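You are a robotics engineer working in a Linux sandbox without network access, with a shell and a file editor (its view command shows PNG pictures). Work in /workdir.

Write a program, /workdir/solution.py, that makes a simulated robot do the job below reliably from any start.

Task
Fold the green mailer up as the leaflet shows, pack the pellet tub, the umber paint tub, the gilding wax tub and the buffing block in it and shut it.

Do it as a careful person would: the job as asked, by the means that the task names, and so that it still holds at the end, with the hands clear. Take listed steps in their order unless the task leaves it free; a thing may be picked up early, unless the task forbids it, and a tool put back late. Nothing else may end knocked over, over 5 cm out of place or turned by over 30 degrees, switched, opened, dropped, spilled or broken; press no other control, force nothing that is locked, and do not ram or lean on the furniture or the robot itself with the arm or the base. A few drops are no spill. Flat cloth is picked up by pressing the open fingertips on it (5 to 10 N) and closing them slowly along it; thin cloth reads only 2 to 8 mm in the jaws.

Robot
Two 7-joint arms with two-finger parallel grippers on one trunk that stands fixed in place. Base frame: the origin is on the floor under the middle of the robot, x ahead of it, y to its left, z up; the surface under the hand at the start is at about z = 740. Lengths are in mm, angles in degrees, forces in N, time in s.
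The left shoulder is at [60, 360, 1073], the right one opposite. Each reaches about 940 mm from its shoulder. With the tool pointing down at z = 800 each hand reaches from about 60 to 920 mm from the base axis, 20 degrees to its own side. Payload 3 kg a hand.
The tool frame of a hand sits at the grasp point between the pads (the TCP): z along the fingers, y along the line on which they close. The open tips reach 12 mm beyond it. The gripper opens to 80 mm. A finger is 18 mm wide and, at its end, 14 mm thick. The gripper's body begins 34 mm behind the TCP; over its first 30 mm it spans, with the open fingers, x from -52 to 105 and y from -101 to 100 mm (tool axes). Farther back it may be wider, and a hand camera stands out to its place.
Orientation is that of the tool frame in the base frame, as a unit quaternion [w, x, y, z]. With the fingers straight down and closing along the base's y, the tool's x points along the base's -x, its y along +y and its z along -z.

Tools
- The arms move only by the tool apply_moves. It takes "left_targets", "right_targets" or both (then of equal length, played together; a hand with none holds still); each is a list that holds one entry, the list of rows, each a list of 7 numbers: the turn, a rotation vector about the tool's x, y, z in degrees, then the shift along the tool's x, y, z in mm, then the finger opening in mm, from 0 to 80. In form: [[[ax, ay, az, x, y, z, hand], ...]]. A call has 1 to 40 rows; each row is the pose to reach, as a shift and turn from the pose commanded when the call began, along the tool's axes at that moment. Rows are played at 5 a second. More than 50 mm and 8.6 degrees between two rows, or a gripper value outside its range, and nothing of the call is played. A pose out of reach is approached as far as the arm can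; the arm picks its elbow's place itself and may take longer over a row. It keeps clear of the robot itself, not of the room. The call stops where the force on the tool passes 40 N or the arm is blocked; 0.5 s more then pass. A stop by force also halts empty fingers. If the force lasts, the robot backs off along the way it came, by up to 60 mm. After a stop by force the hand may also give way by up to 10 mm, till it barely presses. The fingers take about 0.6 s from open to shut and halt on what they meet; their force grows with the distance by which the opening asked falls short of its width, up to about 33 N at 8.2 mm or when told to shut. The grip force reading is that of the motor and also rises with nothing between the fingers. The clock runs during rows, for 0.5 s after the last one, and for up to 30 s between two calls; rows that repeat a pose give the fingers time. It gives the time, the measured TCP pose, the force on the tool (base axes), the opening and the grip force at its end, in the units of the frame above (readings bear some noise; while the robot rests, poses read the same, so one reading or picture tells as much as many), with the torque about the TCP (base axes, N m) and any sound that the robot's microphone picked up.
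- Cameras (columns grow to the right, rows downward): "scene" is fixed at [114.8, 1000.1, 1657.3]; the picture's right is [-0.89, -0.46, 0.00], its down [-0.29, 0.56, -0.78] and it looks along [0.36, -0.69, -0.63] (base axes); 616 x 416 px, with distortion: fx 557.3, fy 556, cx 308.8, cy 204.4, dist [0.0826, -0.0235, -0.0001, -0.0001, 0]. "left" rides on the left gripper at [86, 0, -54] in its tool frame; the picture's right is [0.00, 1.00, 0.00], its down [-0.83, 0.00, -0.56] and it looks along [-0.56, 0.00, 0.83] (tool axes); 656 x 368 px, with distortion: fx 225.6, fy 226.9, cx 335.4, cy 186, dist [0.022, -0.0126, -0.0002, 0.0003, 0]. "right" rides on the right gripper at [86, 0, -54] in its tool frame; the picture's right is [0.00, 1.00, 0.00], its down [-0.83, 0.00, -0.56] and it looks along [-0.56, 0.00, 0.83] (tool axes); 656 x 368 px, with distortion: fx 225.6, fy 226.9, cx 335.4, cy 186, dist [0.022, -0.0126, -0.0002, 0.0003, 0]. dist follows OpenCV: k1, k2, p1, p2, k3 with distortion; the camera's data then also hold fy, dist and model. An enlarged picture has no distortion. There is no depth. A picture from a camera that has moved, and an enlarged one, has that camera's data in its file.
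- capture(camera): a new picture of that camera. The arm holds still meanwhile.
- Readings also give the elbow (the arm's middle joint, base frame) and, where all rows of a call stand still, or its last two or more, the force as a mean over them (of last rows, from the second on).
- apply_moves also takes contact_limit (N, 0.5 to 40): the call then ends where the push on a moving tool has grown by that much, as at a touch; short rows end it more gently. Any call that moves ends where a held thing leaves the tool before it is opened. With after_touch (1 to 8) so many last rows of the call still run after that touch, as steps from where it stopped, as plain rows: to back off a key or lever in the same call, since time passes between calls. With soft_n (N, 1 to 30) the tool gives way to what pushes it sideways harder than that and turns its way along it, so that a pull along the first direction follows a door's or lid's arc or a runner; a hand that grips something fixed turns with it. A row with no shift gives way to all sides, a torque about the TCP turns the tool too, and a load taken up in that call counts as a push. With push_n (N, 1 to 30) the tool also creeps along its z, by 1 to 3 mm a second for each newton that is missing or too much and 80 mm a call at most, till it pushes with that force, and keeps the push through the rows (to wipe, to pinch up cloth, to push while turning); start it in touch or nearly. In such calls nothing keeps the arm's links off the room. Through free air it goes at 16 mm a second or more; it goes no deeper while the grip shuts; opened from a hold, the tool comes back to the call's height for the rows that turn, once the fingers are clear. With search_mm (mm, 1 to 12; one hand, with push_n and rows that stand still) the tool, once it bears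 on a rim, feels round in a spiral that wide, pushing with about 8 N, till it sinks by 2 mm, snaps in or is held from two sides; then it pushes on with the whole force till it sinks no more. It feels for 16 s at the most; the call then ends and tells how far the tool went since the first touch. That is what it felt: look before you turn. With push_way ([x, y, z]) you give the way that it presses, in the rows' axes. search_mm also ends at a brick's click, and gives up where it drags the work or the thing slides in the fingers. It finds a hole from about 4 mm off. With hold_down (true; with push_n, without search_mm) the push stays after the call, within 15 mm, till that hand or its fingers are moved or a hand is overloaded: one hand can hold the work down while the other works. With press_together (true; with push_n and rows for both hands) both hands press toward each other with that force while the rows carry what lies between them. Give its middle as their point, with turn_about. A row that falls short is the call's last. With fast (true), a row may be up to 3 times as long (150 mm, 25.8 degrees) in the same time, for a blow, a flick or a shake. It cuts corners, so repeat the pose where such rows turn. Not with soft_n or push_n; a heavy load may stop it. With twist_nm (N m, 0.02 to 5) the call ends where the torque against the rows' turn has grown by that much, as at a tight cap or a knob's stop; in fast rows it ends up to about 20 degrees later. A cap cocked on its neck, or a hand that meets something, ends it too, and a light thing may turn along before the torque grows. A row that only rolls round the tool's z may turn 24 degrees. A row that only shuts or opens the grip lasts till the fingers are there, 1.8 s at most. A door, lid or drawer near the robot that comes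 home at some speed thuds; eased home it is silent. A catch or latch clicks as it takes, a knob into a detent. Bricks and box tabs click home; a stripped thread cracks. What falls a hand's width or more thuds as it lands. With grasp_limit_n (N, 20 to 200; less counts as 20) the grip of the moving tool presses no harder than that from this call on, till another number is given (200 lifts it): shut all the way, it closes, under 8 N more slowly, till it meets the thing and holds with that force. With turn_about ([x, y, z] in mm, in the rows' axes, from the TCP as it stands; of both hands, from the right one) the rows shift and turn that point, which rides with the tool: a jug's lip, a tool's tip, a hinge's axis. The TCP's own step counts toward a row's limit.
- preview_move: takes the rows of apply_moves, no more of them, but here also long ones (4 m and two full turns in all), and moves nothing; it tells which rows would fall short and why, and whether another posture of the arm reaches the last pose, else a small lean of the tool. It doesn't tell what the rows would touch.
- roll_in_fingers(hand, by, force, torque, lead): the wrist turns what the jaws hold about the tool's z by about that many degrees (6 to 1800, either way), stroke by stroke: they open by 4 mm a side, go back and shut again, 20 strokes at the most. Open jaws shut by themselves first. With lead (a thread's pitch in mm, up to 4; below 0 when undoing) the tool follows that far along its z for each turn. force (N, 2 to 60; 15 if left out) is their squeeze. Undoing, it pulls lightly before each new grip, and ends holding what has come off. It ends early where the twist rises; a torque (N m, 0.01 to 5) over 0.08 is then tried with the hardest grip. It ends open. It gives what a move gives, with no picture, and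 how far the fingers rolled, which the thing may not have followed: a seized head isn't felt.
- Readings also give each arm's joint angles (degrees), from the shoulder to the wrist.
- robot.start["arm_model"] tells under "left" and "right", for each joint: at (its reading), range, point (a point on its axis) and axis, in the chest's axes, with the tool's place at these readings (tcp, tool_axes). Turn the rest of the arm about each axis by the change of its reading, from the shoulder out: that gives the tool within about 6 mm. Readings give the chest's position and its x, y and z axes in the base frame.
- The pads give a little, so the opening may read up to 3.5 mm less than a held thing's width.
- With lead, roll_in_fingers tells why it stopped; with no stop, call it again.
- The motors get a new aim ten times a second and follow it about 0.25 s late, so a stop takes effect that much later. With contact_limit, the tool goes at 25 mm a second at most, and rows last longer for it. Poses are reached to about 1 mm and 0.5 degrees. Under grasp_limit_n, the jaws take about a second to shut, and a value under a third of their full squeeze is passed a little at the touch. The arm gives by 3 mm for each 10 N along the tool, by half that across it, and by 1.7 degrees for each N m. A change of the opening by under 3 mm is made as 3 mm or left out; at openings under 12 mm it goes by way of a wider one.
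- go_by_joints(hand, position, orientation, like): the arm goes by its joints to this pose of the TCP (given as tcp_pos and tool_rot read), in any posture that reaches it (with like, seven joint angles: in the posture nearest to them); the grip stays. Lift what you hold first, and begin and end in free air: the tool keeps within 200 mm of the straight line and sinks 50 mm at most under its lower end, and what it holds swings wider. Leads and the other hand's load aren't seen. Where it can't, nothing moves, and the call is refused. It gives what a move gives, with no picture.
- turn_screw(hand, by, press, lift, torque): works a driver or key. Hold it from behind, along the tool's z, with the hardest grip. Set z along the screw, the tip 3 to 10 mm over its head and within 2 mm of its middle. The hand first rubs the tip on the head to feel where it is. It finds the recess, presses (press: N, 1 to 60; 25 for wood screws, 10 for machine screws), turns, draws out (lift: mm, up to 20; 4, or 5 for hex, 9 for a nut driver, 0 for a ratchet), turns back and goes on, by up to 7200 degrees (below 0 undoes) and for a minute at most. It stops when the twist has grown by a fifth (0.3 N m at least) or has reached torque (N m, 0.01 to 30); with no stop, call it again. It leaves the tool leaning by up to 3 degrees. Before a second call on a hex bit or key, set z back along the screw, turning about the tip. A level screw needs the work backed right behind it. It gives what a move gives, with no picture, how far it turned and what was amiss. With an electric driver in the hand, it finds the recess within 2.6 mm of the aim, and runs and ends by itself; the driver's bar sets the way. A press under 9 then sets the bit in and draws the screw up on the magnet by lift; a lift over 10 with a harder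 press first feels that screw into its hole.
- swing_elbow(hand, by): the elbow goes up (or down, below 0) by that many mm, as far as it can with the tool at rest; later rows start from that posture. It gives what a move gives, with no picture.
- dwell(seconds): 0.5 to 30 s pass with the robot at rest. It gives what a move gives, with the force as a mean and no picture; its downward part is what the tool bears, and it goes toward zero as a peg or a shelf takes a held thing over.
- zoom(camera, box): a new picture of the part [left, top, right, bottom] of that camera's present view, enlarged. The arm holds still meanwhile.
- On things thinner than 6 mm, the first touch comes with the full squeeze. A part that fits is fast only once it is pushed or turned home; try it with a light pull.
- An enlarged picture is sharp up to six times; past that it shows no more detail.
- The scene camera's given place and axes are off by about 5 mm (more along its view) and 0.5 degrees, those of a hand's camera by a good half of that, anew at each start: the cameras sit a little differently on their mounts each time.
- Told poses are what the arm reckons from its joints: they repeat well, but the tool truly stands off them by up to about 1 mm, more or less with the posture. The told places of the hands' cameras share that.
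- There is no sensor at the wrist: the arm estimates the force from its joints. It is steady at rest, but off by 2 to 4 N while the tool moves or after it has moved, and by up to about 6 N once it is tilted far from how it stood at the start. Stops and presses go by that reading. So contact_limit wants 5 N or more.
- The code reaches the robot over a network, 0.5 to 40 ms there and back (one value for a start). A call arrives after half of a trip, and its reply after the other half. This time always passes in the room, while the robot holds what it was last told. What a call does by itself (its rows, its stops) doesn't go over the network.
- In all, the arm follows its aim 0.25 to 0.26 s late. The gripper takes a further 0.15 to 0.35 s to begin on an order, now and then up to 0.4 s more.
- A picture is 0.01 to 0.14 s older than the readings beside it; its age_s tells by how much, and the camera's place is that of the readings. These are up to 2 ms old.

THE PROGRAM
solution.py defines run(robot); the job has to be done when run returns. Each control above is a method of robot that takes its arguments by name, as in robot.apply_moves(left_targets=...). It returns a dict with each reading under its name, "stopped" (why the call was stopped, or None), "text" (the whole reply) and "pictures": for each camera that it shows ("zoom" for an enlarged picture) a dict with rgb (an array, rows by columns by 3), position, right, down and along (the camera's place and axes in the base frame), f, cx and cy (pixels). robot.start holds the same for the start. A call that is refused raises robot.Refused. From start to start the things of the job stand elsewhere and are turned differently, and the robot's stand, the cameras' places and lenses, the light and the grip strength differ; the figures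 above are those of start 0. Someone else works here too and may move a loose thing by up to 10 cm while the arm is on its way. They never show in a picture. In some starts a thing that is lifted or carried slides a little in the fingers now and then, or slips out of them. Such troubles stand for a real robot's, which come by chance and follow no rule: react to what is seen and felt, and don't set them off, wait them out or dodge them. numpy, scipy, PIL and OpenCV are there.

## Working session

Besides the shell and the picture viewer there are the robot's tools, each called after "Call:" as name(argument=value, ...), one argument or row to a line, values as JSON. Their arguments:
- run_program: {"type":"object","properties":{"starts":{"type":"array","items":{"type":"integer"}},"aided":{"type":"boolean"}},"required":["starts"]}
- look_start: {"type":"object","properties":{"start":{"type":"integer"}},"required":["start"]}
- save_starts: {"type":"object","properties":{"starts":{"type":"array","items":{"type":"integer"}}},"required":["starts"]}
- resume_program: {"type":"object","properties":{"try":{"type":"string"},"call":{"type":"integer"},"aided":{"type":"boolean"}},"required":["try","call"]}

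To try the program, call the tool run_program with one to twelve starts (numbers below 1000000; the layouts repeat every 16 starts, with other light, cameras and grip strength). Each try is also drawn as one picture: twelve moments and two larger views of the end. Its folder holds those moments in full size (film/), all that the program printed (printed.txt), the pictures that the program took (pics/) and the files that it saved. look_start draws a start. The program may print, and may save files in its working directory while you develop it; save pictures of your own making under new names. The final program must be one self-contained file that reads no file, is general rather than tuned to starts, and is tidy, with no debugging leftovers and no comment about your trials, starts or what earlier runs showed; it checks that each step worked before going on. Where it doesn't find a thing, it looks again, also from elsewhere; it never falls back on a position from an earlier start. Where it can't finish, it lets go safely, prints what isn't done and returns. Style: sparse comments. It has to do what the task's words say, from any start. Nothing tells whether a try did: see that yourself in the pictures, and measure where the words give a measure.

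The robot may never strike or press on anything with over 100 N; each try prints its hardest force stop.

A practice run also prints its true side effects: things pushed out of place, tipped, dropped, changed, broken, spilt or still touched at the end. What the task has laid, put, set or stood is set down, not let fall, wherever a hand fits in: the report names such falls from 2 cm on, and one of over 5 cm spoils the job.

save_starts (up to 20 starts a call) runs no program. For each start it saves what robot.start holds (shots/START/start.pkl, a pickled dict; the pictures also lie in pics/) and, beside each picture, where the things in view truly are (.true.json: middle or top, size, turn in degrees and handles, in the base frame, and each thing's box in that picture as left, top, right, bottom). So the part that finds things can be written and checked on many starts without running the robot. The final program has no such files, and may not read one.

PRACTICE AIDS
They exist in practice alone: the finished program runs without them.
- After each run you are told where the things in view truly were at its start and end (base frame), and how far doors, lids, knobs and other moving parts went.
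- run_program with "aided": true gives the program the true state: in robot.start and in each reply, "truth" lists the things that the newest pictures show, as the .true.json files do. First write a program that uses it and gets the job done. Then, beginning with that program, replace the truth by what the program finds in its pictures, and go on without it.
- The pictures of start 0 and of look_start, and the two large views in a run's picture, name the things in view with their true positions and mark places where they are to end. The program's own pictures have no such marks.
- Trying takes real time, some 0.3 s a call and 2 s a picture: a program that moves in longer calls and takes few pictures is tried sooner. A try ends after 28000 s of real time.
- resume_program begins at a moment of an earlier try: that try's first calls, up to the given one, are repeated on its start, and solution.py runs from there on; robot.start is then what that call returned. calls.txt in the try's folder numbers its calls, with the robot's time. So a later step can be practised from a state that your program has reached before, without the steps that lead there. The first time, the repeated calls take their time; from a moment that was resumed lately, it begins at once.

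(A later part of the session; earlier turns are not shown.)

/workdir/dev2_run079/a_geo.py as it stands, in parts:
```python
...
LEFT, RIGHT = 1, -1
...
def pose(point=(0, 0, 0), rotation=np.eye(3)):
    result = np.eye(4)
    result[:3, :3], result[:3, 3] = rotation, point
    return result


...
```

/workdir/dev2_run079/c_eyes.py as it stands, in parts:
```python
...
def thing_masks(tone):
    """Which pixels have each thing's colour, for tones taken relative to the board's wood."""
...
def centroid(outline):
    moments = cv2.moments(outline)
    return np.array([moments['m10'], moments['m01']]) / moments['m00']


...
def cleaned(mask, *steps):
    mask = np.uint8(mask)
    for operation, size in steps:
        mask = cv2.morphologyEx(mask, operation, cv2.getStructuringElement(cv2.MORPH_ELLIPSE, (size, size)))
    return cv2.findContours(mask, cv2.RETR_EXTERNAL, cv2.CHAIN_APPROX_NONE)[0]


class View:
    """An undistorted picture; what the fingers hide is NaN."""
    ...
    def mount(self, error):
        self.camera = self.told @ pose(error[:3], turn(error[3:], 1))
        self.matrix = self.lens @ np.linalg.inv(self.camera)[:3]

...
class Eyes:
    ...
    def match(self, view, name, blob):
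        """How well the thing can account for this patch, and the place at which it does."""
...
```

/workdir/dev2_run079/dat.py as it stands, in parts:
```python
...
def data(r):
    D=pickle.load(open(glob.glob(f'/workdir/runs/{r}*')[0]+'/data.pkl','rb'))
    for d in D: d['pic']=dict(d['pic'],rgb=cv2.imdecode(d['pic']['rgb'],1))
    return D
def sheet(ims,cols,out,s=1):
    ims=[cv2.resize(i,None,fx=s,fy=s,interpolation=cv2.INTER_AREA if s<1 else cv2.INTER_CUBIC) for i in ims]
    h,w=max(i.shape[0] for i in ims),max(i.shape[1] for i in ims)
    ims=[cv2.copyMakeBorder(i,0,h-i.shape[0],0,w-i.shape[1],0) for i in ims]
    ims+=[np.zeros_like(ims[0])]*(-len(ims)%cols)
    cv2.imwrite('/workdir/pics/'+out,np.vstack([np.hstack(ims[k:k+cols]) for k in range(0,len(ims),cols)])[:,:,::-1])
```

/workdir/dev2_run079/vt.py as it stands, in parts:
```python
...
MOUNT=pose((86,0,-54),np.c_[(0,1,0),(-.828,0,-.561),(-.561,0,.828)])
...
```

```bash
cd /workdir && cat dev2/d_steps.py
```

```text
def drag_blank(arms, frames):
    """Cages the blank by two opposite inside corners and leads it through as many of the poses as it can.

    Returns how far the board's top lies above the frame's origin.
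    """
    def finger(side, corner, frame, z, slack=0):
        return frame @ at((*side * (corner + slack * np.sign(corner)), z), -90 * side * np.sign(corner[1]))

    def usable(corner, frame):
        azimuth = wrap(heading(frame) + np.degrees(np.arctan2(corner[1], corner[0])))
        return 20 <= azimuth <= 160 and all(arms.reaches(side, finger(side, corner, frame, 0, 5)) for side in SIDES)

    corners = np.array([(76 * sx, 159 * sy) for sx in (1, -1) for sy in SIDES])
    counts = [np.cumprod([usable(corner, frame) for frame in frames]).sum() for corner in corners]
    if max(counts) < 2:
        raise Unfinished('the blank lies out of reach')
    corner, frames = corners[np.argmax(counts)], frames[:max(counts)]
    first = lambda side, z: finger(side, corner, frames[0], z, 9)
    last = lambda side, z: finger(side, corner, frames[-1], z, 4)
    arms.both(*[[(first(side, 150), 0), first(side, 14)] for side in SIDES])
    floor = {}
    for side in SIDES:
        touched = arms.go(side, [first(side, -9)], step=2, contact_limit=7)
        floor[side] = arms.tip(side)[2] + arms.force(side)[2] / 20 if touched else 0.0
        arms.go(side, [first(side, floor[side] + 0.3)])
    arms.mark()
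    arms.both(*[[finger(side, corner, frame, floor[side] + 0.3) for frame in frames] for side in SIDES], step=9)
    arms.mark()
    arms.both(*[[last(side, floor[side] + 1), last(side, 120)] for side in SIDES])
    return np.mean(list(floor.values()))


def raise_front_wall(arms):
    """The wall overhangs the table's edge, so a finger gets under it."""
    hold = lambda z, x=26: at((x, 20, z), 180, 20, part=TOE)
    push = lambda x, z, lean: at((x, -25, z), 0, lean, part=HEEL)
    arc = lambda angle: push(*((-59, 1.5) + 48 * way(180 - angle) + 1.5 * way(270 - angle)), min(29 + angle / 3, 40))
    arms.both([(at((20, 60, 150), -130), 80), hold(20)], [(at((-126, -170, 200)), 0)])
    arms.go(LEFT, [hold(2), hold(-4.5, 24), hold(-4.5, 24)], step=3)
    arms.mark()
    arms.go(RIGHT, [push(-126, 70, 20), push(-126, 10, 20)])
    arms.go(RIGHT, [push(-126, -22, 20), push(-109, -22, 20)], step=8)
    arms.go(RIGHT, [push(-109, -10, 25), push(-107, 0, 29), push(-106, 8, 32), arc(20)], step=2.5)
    arms.go(RIGHT, [arc(a) for a in (*range(30, 131, 10), 131, 131)], step=8)
    arms.dwell(8)
    arms.go(RIGHT, [arc(100), arc(70), push(-105, 55, 35), push(-110, 110, 15)], step=25)
    arms.mark()
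    arms.both([shifted(hold(130), 34)], [at((-110, -150, 200))])


def pinch_front_wall(arms, side, y, lean=24, z=36):
    spot = lambda x, height: at((x, y, height), -90 * side, lean)
    arms.go(side, [(spot(-68, 100), 60), spot(-68, z), spot(-62, z)] + [(spot(-59, z), 0)] * 6, grasp_limit_n=200)
    if not 0.5 < arms.opening(side) < 9:
        raise Snag('the front wall is not between the fingers')
    arms.mark()
    return spot(-59, z)


def let_go(arms, side, held):
    arms.grip(side, 44)
    arms.go(side, [shifted(held, -7, 0, 70)])
    arms.mark()


def slide_box(arms, goal):
    held = pinch_front_wall(arms, RIGHT, -30, 10)
    arms.go(RIGHT, [goal @ held] * 2, step=15)
    arms.grip(RIGHT, 44)
    arms.go(RIGHT, [goal @ shifted(held, -7, 0, 70)])


def hook(x, y, z):
    return at((x, y, z), tilt=58, part=(9, 40, -12))


def hook_at(angle, y=82.5):
    x, z = (59, 1.5) + 186 * way(angle) + 1.5 * way(angle - 90)
    return hook(x, y, z)


def raise_back_wall(arms, angle):
    """One hand hooks under the tuck flap and swings lid and wall up; the other holds the blank down."""
    arms.go(LEFT, [(at((200, 200, 260), tilt=20), 80)])
    if angle < 25:
        held = pinch_front_wall(arms, RIGHT, 50, 10, 32)
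        rolled = lambda by: hinge((0, -149, 0), X, by) @ held
        arms.go(LEFT, [hook(250, 170, 70)])
        arms.go(RIGHT, [rolled(18)], step=25)
        arms.go(LEFT, [hook(247, 140, 51), hook(247, 76, 51)], step=30)
        arms.both([hook(247, 76, 51), hook(241, 83, 51)], [rolled(14), held, held], step=12)
        let_go(arms, RIGHT, held)
        arms.go(RIGHT, [(at((0, -15, 85)), 80), at((0, -15, 18))])
        arms.both([hook_at(15.5)], [at((0, -15, -3))] * 3, step=5)
        arms.go(LEFT, [hook_at(a) for a in np.linspace(20, 92, 13)], step=15)
        angle = 42
        arms.go(LEFT, [hook_at(a) for a in (80, 60, angle)], step=25)
        arms.go(RIGHT, [at((0, -15, 80)), at((-20, -120, 90), 20)])
    else:
        angle -= 10
        arms.go(LEFT, [hook_at(angle, 170), hook_at(angle)])
    arms.go(RIGHT, [(at((0, -197, 80), 90), 70), at((0, -197, 14), 90)])
    arms.go(RIGHT, [at((0, -197, -4), 90)] * 3, step=5)
    arms.mark()
    arms.go(LEFT, [hook_at(a) for a in np.linspace(angle, 138, 18)], step=15)
    arms.dwell(10)
    arms.go(LEFT, [hook_at(a) for a in (115, 100, 80, 62)] + [hook_at(58, 170)], step=25)
    arms.mark()
    arms.both([at((80, 240, 280), -30)], [at((0, -197, 120), 90)])


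def fold_ears(arms, side, back_wall, ends):
    """The other hand has the front wall."""
    def finger(end, angle):
        wall = back_wall + 6 if end > 0 else 90
        x, y = (59 + 35 / np.tan(np.radians(wall)), 95) + 42 * way(90 + angle) + 11.5 * way(angle)
        if end < 0:
            return at((-x, y, 31), part=(0, -47, 12), side=side)
        share = np.clip(angle / 90, 0, 1)
        return at((x, y, 35), -50 * (1 - share), 25 - 13 * share, part=(0, -47, 12), side=side)

    for end in ends:
        outside = shifted(finger(end, -10), y=35 * side)
        arms.go(side, [(shifted(outside, z=70), 80), outside, finger(end, -10)])
        arms.go(side, [finger(end, a) for a in (*range(0, 91, 15), 102, 114, 126, 138)], step=15)
        arms.dwell(6)
        arms.go(side, [finger(end, a) for a in (110, 85, 60)] + [shifted(finger(end, 60), 0, 30 * side, 70)], step=25)
        arms.mark()


def on_side_wall(angle, reach, off=1.5):
    return (-5, *((98, 1.5) + reach * way(angle) + off * way(angle - 90)))


def raise_side_wall(arms, side, held):
    """Rolling the box against the pinned panel sets the crease, so that a finger fits under the panel."""
    pin = lambda y, z: at((-5, y, z), tilt=20, part=(0, 14, 12), side=side)
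    rolled = lambda by: hinge((0, 98 * side, 1.5), -side * X, by) @ held
    arms.go(side, [(pin(203, 70), 0), pin(203, 14)])
    arms.go(side, [pin(203, -3)] * 3, step=5)
    arms.go(-side, [rolled(a) for a in np.linspace(5, 42 if side == RIGHT else 39, 9)], step=20, slack=20)
    arms.dwell(4)
    arms.go(-side, [rolled(29)], step=20)
    arms.go(side, [pin(203, 25), pin(259, 50)])
    arms.go(-side, [rolled(a) for a in (22, 15, 8, 3, 0)], step=20)
    arms.mark()
    under = lambda point, tilt=44: at(point, tilt=tilt, part=(0, 40, -3), side=side)
    arc = lambda angle, reach=118: under(on_side_wall(angle, reach), np.interp(angle, (15, 90), (44, 15)))
    arms.go(side, [(under((-5, 250, 60)), 80), under((-5, 240, 26)), arc(12)], step=25)
    arms.go(side, [arc(a) for a in np.linspace(21, 90, 9)], step=20)
    arms.dwell(4)
    arms.go(side, [arc(70), arc(50), arc(38), arc(38, 170), shifted(arc(38, 170), z=70)], step=25)
    arms.mark()


def level_hand(point, lean, part):
    return at(point, 90, lean, part=part)


LEVEL_APPROACH = [at((-50, 240, 220)), at((-10, 220, 150), 90, -40)]


def on_ears(x, z, y=101):
    return level_hand((x, y, z), -78, (-9, 0, 3))


def reach_over_ears(arms, x):
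    arms.go(LEFT, [(place, 80) for place in LEVEL_APPROACH] + [on_ears(x, 85, 150), on_ears(x, 70)])
    arms.mark()


def draw_ears(arms, walls, by):
    """The left fingers lie on the top edges of two ears; a millimetre of their travel turns an end wall by a degree."""
    place, opening = arms.goal[LEFT]
    x = apply(np.linalg.inv(arms.frame) @ place, TIP)[0]
    z = np.interp(np.mean(walls + by / 2), (76, 84, 90), (55.5, 54, 51.5))
    drawn = on_ears(x + (by[0] - by[1]) / 2, z), np.clip(opening - sum(by), 30, 80)
    arms.go(LEFT, [on_ears(x, z)] * 3 + [drawn] * 3, step=5)


def leave_level(arms):
    here = arms.place(LEFT)
    arms.go(LEFT, [shifted(here, z=14), shifted(here, 0, 60, 25)] + LEVEL_APPROACH[::-1], step=30)
    arms.mark()


def roll_side_wall(arms, side, curled):
    """Stands the wall up and rolls the inner wall over the ears; one that is curled already is taken lower down."""
    def push(a):
        if curled:
            return at(on_side_wall(a, 46, 2), tilt=np.interp(a, (45, 90), (44, 20)), part=(0, 40, 12), side=side)
        return at(on_side_wall(a, 100, 3), tilt=np.interp(a, (30, 90), (30, 10)), part=(0, -39, 12), side=side)

    def over(a):
        y, z = (96, 58) + 42 * way(90 + a) + 3.5 * way(a)
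        part = (0, np.interp(a, (60, 90), (-39, -25)), 12)
        return at((-5, y, z), tilt=10 * (1 - a / 90), part=part, side=side)

    inside = lambda y, z, width=50, tilt=0: (at((-5, y, z), tilt=tilt, part=(0, -width / 2, 12), side=side), width)
    if curled:
        arms.go(side, [(shifted(push(30), z=80), 80), shifted(push(30), 0, 8 * side, 8), push(34)], step=25)
    else:
        arms.go(side, [(shifted(push(34), 0, 50 * side, 60), 50), shifted(push(34), y=35 * side), push(34)])
    arms.go(side, [push(a) for a in np.linspace(34, 88, 5)], step=20)
    arms.go(side, [inside(54, 63, 50, 20)] * 2 if curled else [over(a) for a in range(15, 91, 15)], step=15)
    arms.go(side, [inside(55, 50), inside(56, 40), inside(60, 30), inside(62, 21)], step=8)
    arms.go(side, [inside(70, 19, 34)] * 2 + [inside(80, 19, 22)] * 2, step=8)


def click_side_wall(arms, side):
    """A hard squeeze brings the tabs over their slots; under a light one the palm can push them home."""
    astride = lambda z, width: (at((-2, 95, z), side=side), width)
    arms.heard = ''
    for squeeze, depth in ((8, 8.5), (7.3, 7), (8, 5.5), (6, 5.5)):
        arms.go(side, [astride(19, 20)] * 2 + [astride(21, 0)] * 6, step=8, grasp_limit_n=200)
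        arms.go(side, [astride(21, 14)] * 5)
        arms.go(side, [astride(21, squeeze)] * 5)
        arms.go(side, [astride(z, squeeze) for z in np.repeat((13, 10, depth, 17), 3)], step=12)
        arms.grip(side, 20)
        if arms.heard.count('click') >= 2:
            return True
    return False


def fold_wing(arms, side, tuck_x):
    """The other hand steadies the upright lid by the tuck flap."""
    grasp = lambda x, z: at((x, 50, z), -90, 20, side=-side)

    def finger(angle):
        x, y = (61, 87) + 38 * way(90 + angle) + 11.5 * way(angle)
        return at((x, y, 130), -45 * (1 - np.clip(angle / 90, 0, 1)), 15, part=(0, -47, 12), side=side)

    arms.go(-side, [(grasp(tuck_x, 260), 60), grasp(tuck_x, 201)] + [(grasp(59.5, 201), 0)] * 6, grasp_limit_n=200)
    if not 0.5 < arms.opening(-side) < 9:
        raise Snag('the tuck flap is not between the fingers')
    arms.mark()
    outside = shifted(finger(-12), y=40 * side)
    arms.go(side, [(shifted(outside, -90, 20 * side, 30), 80), shifted(outside, z=30), outside, finger(-12)])
    arms.go(side, [finger(a) for a in (7, 26, 45, 60, 75, 90, 102, 114, 125, 135, 145, 153, 160)], step=15)
    arms.dwell(6)
    arms.go(side, [finger(135), finger(105), finger(75), shifted(finger(75), -20, 50 * side, 20)], step=25)
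    arms.mark()
    arms.grip(-side, 50)
    arms.go(-side, [grasp(59.5, 265)])


def on_lid(slope, reach=114.4, off=0.0):
    """(x, z) of a point of the lid, which stands `slope` degrees open; by default the tuck flap's hinge."""
    return (59, 59.5) + reach * way(180 - slope) + off * way(90 - slope)


def on_tuck(slope, fold, reach, off=1.5):
    return on_lid(slope) + reach * way(180 - slope + fold) + off * way(90 - slope + fold)


def across(point, tilt, part=TIP, side=LEFT):
    """The fingers close along x; the hand tilts toward the front."""
    return at((point[0], 0, point[1]), -90, 0, -tilt, part, side)


def hold_box(arms):
    spot = lambda z, y=92.5: level_hand((0, y, z), -85, HEEL)
    arms.go(LEFT, [(place, 70) for place in LEVEL_APPROACH] + [spot(90, 150), spot(72)])
    arms.go(LEFT, [spot(56.5)] * 3, step=4)
    if arms.tip(LEFT)[2] < 67.5:
        raise Snag('the hand missed the top of the wall')
    arms.mark()


def crease_tuck(arms, tuck_x):
    """A pinch starts the fold; the palm then presses the flap's edge down."""
    def pinch(share):
        tilt = 36 * share
        return across(on_lid(90 + 8 * share) + 21 * way(90 + tilt) - (0, 2.5 * share), tilt, side=RIGHT)

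    def palm(slope, fold, z=0):
        part = (0, -np.interp(fold, (20, 60), (25, 38)), -34)
        return across(on_tuck(slope, fold, 52, 0) + (0, z), np.interp(fold, (25, 80, 115), (4, 14, 33)), part, RIGHT)

    over = shifted(pinch(0), tuck_x - 59)
    arms.go(RIGHT, [(shifted(over, z=60), 56), over] + [(pinch(0), 0)] * 5, grasp_limit_n=200)
    if not 0.5 < arms.opening(RIGHT) < 9:
        raise Snag('the tuck flap is not between the fingers')
    arms.go(RIGHT, [pinch(share) for share in (0.25, 0.5, 0.75, 1)])
    arms.dwell(3)
    arms.go(RIGHT, [across(on_lid(92) + 21 * way(114), 24, side=RIGHT)])
    arms.grip(RIGHT, 80)
    arms.go(RIGHT, [palm(90, 24, 12), palm(90, 24)])
    arms.mark()
    arms.go(RIGHT, [palm(np.interp(fold, (35, 112), (89, 85)), fold) for fold in np.linspace(35, 112, 10)], step=10)
    arms.dwell(6)
    arms.go(RIGHT, [palm(85, 95), palm(85, 80), palm(87, 62), palm(88, 55, 20), palm(88, 55, 70)], step=15)
    arms.mark()


def lower_lid(arms):
    """Bends the lid down once, so that it stays about half shut."""
    def finger(slope):
        x, z = on_lid(slope, 92, 1.5)
        return at((x, 0, z), part=TOE)

    arms.go(RIGHT, [(shifted(finger(108), z=110), 60), finger(108)])
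    arms.go(RIGHT, [finger(slope) for slope in (*range(98, 7, -10), 4)], step=18)
    arms.dwell(4)
    arms.go(RIGHT, [finger(15), finger(30), finger(45), finger(60), at((-20, -120, 260))], step=25)
    arms.mark()


def cap(slope, x=0, z=0):
    """The shut left fingers stand behind the back wall while the palm keeps the lid at `slope`."""
    tilt = 0.42 * slope - 1
    up, front, normal = way(90 - tilt), way(180 - tilt), way(90 - slope)
    tip = np.zeros(2)
    for _ in range(4):
        reach = np.clip((61 - tip[1]) / up[1], 0, 36)
        tip[0] = 61.5 + max(-14 * front[0], -(14 + reach / 3) * front[0] - reach * up[0])
        tip[1] += (1.5 - (tip + 46 * up + 98 * front - (59, 59.5)) @ normal) / normal[1]
    return across(tip + (x - 6, z), -tilt)


def shut_lid(arms):
    """The right hand keeps the tuck flap folded under while the left palm brings the lid down."""
    push = lambda point: at((point[0], -10, point[1]), 0, 45, part=HEEL)
    arms.both([(at((70, 40, 220), -90), 0), cap(40, 14, 50), cap(40, 12)], [(at((-110, -120, 220), 0, 20), 60)])
    arms.mark()
    arms.both([cap(33)], [push((-115, 160)), push(on_tuck(34, 15, 33))])
    arms.go(RIGHT, [push(on_tuck(34, fold, 33)) for fold in (40, 55, 68, 80, 92, 104, 116, 116)], step=6)
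    steps = ((27, 117, 31), (27, 117, 31), (22, 116, 26), (22, 116, 26), (18, 113, 20), (18, 113, 20))
    arms.both([cap(slope) for slope, _, _ in steps], [push(on_tuck(*step)) for step in steps], step=5)
    arms.go(RIGHT, [push((-70, 80)), push((-110, 85))], step=10)
    for slope in (12, 6, 0, -4):
        arms.go(LEFT, [cap(slope, 2)] * 2, step=4)
        if slope > 0 and arms.force(LEFT)[2] > 16:
            break
    else:
        arms.dwell(4)
    arms.mark()
    arms.both([cap(0, 6, 12), cap(0, 30, 130)], [push((-120, 110)), at((-110, -120, 220), 0, 20)], step=25)
```

```bash
cd /workdir && cat dev2/dat.py dev2/vt.py dev2/z_dev.py; cat runs/080_start8/printed.txt | head -60; cat sm.sh res.py dev2/r_resume.py
```

```text
import pickle,numpy as np,cv2,glob
def data(r):
    D=pickle.load(open(glob.glob(f'/workdir/runs/{r}*')[0]+'/data.pkl','rb'))
    for d in D: d['pic']=dict(d['pic'],rgb=cv2.imdecode(d['pic']['rgb'],1))
    return D
def sheet(ims,cols,out,s=1):
    ims=[cv2.resize(i,None,fx=s,fy=s,interpolation=cv2.INTER_AREA if s<1 else cv2.INTER_CUBIC) for i in ims]
    h,w=max(i.shape[0] for i in ims),max(i.shape[1] for i in ims)
    ims=[cv2.copyMakeBorder(i,0,h-i.shape[0],0,w-i.shape[1],0) for i in ims]
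    ims+=[np.zeros_like(ims[0])]*(-len(ims)%cols)
    cv2.imwrite('/workdir/pics/'+out,np.vstack([np.hstack(ims[k:k+cols]) for k in range(0,len(ims),cols)])[:,:,::-1])
import sys,time; sys.path.insert(0,'/workdir/dev2')
from dat import *
exec(open('/workdir/dev2/a_geo.py').read()); exec(open('/workdir/dev2/c_eyes.py').read())
np.set_printoptions(precision=1,suppress=True,linewidth=170)
MOUNT=pose((86,0,-54),np.c_[(0,1,0),(-.828,0,-.561),(-.561,0,.828)])
def mkview(d,e=None):
    p=d['pic']; side=LEFT if d['cam']=='left' else RIGHT
    hand=pose(p['position'],np.c_[p['right'],p['down'],p['along']])@np.linalg.inv(MOUNT)
    v=View(p,side,hand,56 if d['tag']=='hover' else 80); v.rgb=cv2.undistort(p['rgb'],v.lens,np.array(p['dist']))
    if e: v.mount(e.mounts[side])
    return v
def draw(v,state,s=2):
    im=v.rgb.copy(); im[np.isnan(v.greenness)]//=2; im=cv2.resize(im,None,fx=s,fy=s,interpolation=cv2.INTER_CUBIC)
    px=(v.project(placed(panel_poses(state),CORNER_PANEL,CORNERS))+.5)*s-.5
    for P in np.split(px,np.flatnonzero(np.diff(CORNER_PANEL))+1): cv2.polylines(im,[np.int32(P*16)],True,(255,0,0),1,cv2.LINE_AA,4)
    c=px.mean(0).astype(int); x0=max(0,c[0]-160*s); y0=max(0,min(c[1]-130*s,108*s))
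    return im[y0:y0+260*s,x0:x0+320*s]
def start(D):
    e=Eyes(None,None); V=[mkview(d) for d in D[:6]]
    ok=e.find_blank(V[:2]); e.calibrate(V); ok=e.find_board(V) and ok; return e,V,ok
def err(e,T):
    m=T['green mailer']; return np.array([e.state['x']-m['centre'][0],e.state['y']-m['centre'][1],wrap(e.state['angle']-m['yaw']-90)])
RUNS=('065_start9','067_start6','067_start1','069_start5','069_start13','070_start15','070_start4','070_start12','067_start5','065_start1')


import inspect, json, os, pickle
_EPS = [1.5]; _LOG = open('log.txt', 'w'); _N = [0]; _T = {}; _DATA = []
def _ab(n): return ''.join(w[0] for w in n.split()[2:]).upper()
def _see(r):
    for t in r.get('truth') or []: _T[t['name']] = t
    return {t['name']: t for t in r.get('truth') or []}
def keep(r, cam):
    _see(r); p = dict(r['pictures'][cam]); p['rgb'] = cv2.imencode('.png', p['rgb'])[1]
    _DATA.append(dict(pic=p, cam=cam, tag=_where().split(':')[0], truth=dict(_T), seen=list(_see(r)), call=_N[0]))
def _say(o): _LOG.write(o.replace(', ', ',') + '\n'); _LOG.flush()
def _r(v, n=1): return np.round(np.array(v, float), n).tolist()
_fm, _ft, _fb, _ch = Eyes.find_mailer, Eyes.find_things, Eyes.find_board, Eyes.correct_height
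def _find_mailer(e, views):
    pre = pickle.dumps({k: v for k, v in e.__dict__.items() if k not in ('robot', 'arms')})
    ok = _fm(e, views); m = _T.get('green mailer'); c = e.cover(views, e.state); s = e.state
    if _DATA: _DATA[-1]['eyes'] = pre
    o = '%d EYE %s %.2f at%s' % (_N[0], ok, c[0] / max(c[1], 1), _r([s['x'], s['y'], s['angle']]))
    if m: o += ' err%s' % _r([s['x'] - m['centre'][0], s['y'] - m['centre'][1], wrap(s['angle'] - m['yaw'] - 90)])
    _say(o + ''.join(' %s=%.0f/%.0f' % (_ab('a b ' + n), s[n], _T.get('green mailer ' + n, {}).get('now', -99)) for n in sorted(e.loose)))
    return ok
def _find_things(e, views, *a):
    pre = pickle.dumps({k: v for k, v in e.__dict__.items() if k not in ('robot', 'arms')})
    if _DATA: _DATA[-1]['eyes'] = pre
    f = _ft(e, views, *a)
    _say('%d THINGS ' % _N[0] + ' '.join('%s %.2f %s' % (n.split()[-2][:3], o, _r(p[:3, 3] - _T[n]['centre'] if n in _T else p[:3, 3])) for n, (o, p) in f.items()))
    return f
def _find_board(e, views):
    ok = _fb(e, views); _say('BOARD %s %s %s bench %s z %.1f true %s mounts %s %s' % (ok, _r(e.board[:2, 3]), _r(e.board_size), _r(e.bench[:2, 3]), e.state['z'], _T.get('packing board', {}).get('centre'), _r(e.mounts[1]), _r(e.mounts[-1])))
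    return ok
def _correct(e, by): _ch(e, by); _say('HEIGHT %.1f -> %.1f' % (by, e.state['z']))
Eyes.find_mailer, Eyes.find_things, Eyes.find_board, Eyes.correct_height = _find_mailer, _find_things, _find_board, _correct
def _where():
    f = [x for x in inspect.stack(0) if x.function not in ('_where', '_log', 'keep', 'call', 'send', 'play', 'go', 'both', 'grip', 'dwell', 'view', 'views_from', '<listcomp>', '<lambda>', 'carry', 'picture')]
    return '%s:%d' % (f[0].function, f[0].lineno)
class Spy:
    def __init__(s, robot): s.r = robot; s.start = robot.start; s.Refused = robot.Refused; s.prev = {}; s.job = None
    def __getattr__(s, name):
        def call(**kw):
            r = getattr(s.r, name)(**kw); _N[0] += 1
            if name in ('apply_moves', 'dwell', 'go_by_joints') and s.job: s._log(r, kw)
            if name == 'capture': keep(r, kw['camera'])
            return r
        return call
    def _log(s, r, kw):
        d = _see(r); a = s.job.arms; a.reply = r; m = d.get('green mailer'); o = '%d %s' % (_N[0], _where())
        if m:
            o += ' M%s y%.0f' % (np.round(apply(np.linalg.inv(a.frame), m['centre'])).astype(int).tolist(), wrap(m['yaw'] + 90 - heading(a.frame))) + (' t%d' % m['tilt'] if m['tilt'] else '')
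        for n, t in sorted(d.items()):
            if 'now' in t and 'mailer' in n and abs(t['now'] - s.prev.get(n, 0)) > _EPS[0]: o += ' %s=%.0f' % (_ab(n), t['now']); s.prev[n] = t['now']
            if n in THINGS and np.abs(np.array(t['centre']) - s.prev.get(n, 0)).max() > 3:
                o += ' %s%s' % (n.split()[-2][:3], np.round(apply(np.linalg.inv(a.frame), t['centre'])).astype(int).tolist()) + ('t%d' % t['tilt'] if t['tilt'] else ''); s.prev[n] = np.array(t['centre'])
        for h in ('left', 'right'):
            q = [_T.get('green mailer %s %s' % (h, n), {}).get('now', 0) for n in ('outer wall', 'wall top', 'inner wall')]
            if sum(q) > 240 and ('click' in o or 'DEV' in o): c = np.cumsum(q); o += ' TAB%s' % _r((98, 1.5) + 58.2 * way(c[0]) + 6.8 * way(c[1]) + 59.5 * way(c[2]), 2)
        for side in SIDES:
            if HAND[side] + '_targets' in kw or np.linalg.norm(a.force(side)) > 7:
                o += (' %s%sF%sw%.0f' if _EPS[0] > 1 else ' %s%sF%sw%.1f') % (HAND[side][0], np.round(a.tip(side)).astype(int).tolist(), np.round(a.force(side)).astype(int).tolist(), a.opening(side))
        if 'look:' in o or 'settle' in o or 'reach' in r['text']: o += ' J%s%s' % tuple(np.round(r[h + '_joint angles']).astype(int).tolist() for h in ('left', 'right'))
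        x = [l for l in r['text'].split('\n') if l and not l.startswith(('time_s', 'left_', 'right_', 'chest', 'left joints', 'right joints', 'stops so far'))]
        if x: o += '  >> ' + ' | '.join(x).replace(' (the readings are from after the stop)', '').replace('; the commanded pose is now the measured one', '').replace(', approached as far as the arm can', '')[:260]
        _LOG.write(o.replace(', ', ',') + '\n'); _LOG.flush()
def run(robot):
    spy = Spy(robot); job = Job(spy); spy.job = job
    try:
        DEV(job) if 'DEV' in globals() else job.do()
        print('DONE')
    except (Snag, Unfinished) as trouble:
        print('Not done:', trouble, 'at call', _N[0])
    finally:
        pickle.dump(_DATA, open('data.pkl', 'wb'))
packing the pellet tub: the pellet tub is not where it was
packing the pellet tub: the pellet tub is not where it was
packing the pellet tub: the pellet tub is not where it was
packing the pellet tub: the pellet tub is not where it was
packing the pellet tub: the pellet tub is not where it was
packing the pellet tub: the pellet tub is not where it was
packing the pellet tub: the pellet tub is not where it was
packing the pellet tub: the pellet tub is not where it was
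packing the pellet tub: the pellet tub is not where it was
packing the pellet tub: the pellet tub is not where it was
packing the pellet tub: the pellet tub is not where it was
packing the pellet tub: the pellet tub is not where it was
Not done: packing the pellet tub and the umber paint tub and the gilding wax tub and the buffing block at call 493
#!/bin/sh
# summary of runs: printed text, stops, eye errors
for r in "$@"; do for d in /workdir/runs/$r*; do echo "== $d"; cat $d/printed.txt; grep -E "stopped|heard|of reach" $d/log.txt | grep -v "as much as was asked" | sed 's/ J\[.*\]  >>/ >>/; s/the force on the tool passed its limit/F/' | awk '{h=$1" "$2; sub(/.*>>/,""); print h, $0}' | cut -c1-130; done; done
"""res.py run call [file]: build solution.py for a resume at a look (call = the move before the captures)."""
import sys, pickle, glob, subprocess, re
run, call = glob.glob('runs/%s*' % sys.argv[1])[0], int(sys.argv[2])
D = pickle.load(open(run + '/data.pkl', 'rb'))
d = next((d for d in D if 'eyes' in d and d['call'] >= call), None) or [d for d in D if 'eyes' in d][-1]
open('dev2/q_state.py', 'w').write('\n_T.update(%r)\n_EYES = %r\n_N[0] = %d\n' % (d['truth'], d['eyes'], call) + '''
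def restore(job):
    e = job.eyes; e.__dict__.update(pickle.loads(_EYES)); job.arms.frame = e.mailer; job.board_felt = bool(e.lift)
    job.locked = {s for s in SIDES if e.state[panel('wall top', s)] == LOCKED['wall top'] and panel('wall top', s) not in e.loose}
''')
subprocess.run(['./mk2.sh', 'dev2/q_state.py', sys.argv[3] if len(sys.argv) > 3 else 'dev2/r_resume.py'])
print(run, d['call'], d['tag'])

def DEV(job):
    restore(job); job.look()
    if len(job.locked) < 2: job.fold_box()
    if job.fold('tuck flap') < 20 and job.fold('lid wing', RIGHT) < 20: job.fill_box()
    job.close_box()
```

```bash
cd /workdir && cat > dev2/x3.py <<'E'
from vt import *
def load(d):
    e=Eyes(None,None); e.__dict__.update(pickle.loads(d['eyes'])); return e
ims=[]
for r,c in (('080_start8',225),('080_start21',184)):
    D=data(r)
    P=[d for d in D if d['tag']=='pick' and d['call']>=c-2]
    for d in P[:1]+P[4:5]:
        e=load(d)
        p=d['pic']; side=LEFT if d['cam']=='left' else RIGHT
        hand=pose(p['position'],np.c_[p['right'],p['down'],p['along']])@np.linalg.inv(MOUNT)
        v=View(p,side,hand,73); v.told[2,3]+=e.lift; v.mount(e.mounts[side]); rgb=cv2.undistort(p['rgb'],v.lens,np.array(p['dist']))
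        m=thing_masks(v.tone-e.wood[side])['pellet tub']
        for blob in cleaned(m,(cv2.MORPH_OPEN,3),(cv2.MORPH_CLOSE,5)):
            if cv2.contourArea(blob)>80: print(r,d['call'],cv2.contourArea(blob),centroid(blob),e.match(v,'pellet tub',blob)[0])
        im=rgb.copy(); im[np.isnan(v.greenness)]//=2
        ims+= [im, np.uint8(np.dstack([m]*3)*255)]
sheet(ims,2,'h1.png',0.9)
E
cd dev2 && python3 x3.py
```

```text
080_start8 225 229.0 [278.6 364.3] 0
080_start8 225 122.5 [ 53.8 357.4] 0
080_start8 225 257.0 [ 34.9 356.6] 0
080_start8 225 188.5 [274.5 351.1] 0
080_start8 225 600.5 [316.1 289. ] 0
080_start8 225 2368.0 [ 82.3 301.5] 0
080_start8 225 312.5 [ 28.4 250.1] 0
080_start8 225 1556.5 [339.1 154.3] 0.48448372893259917
080_start8 316 605.5 [285.4 353.1] 0
080_start8 316 123.0 [322. 351.] 0
080_start8 316 699.0 [307.5 288.7] 0
080_start8 316 3200.5 [ 73.5 309.8] 0
080_start8 316 305.5 [ 26.1 252.1] 0
080_start8 316 1632.5 [336.4 154.4] 0.49710352683742537
080_start21 184 1609.5 [336.2 180.2] 0.5616554432991249
080_start21 184 580.0 [346.4 144.7] 0.16647953988284436
080_start21 260 116.5 [  3.5 347. ] 0
080_start21 260 168.0 [ 65.4 333.5] 0
080_start21 260 2392.0 [340.5 170.3] 0.7578793180098234
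```

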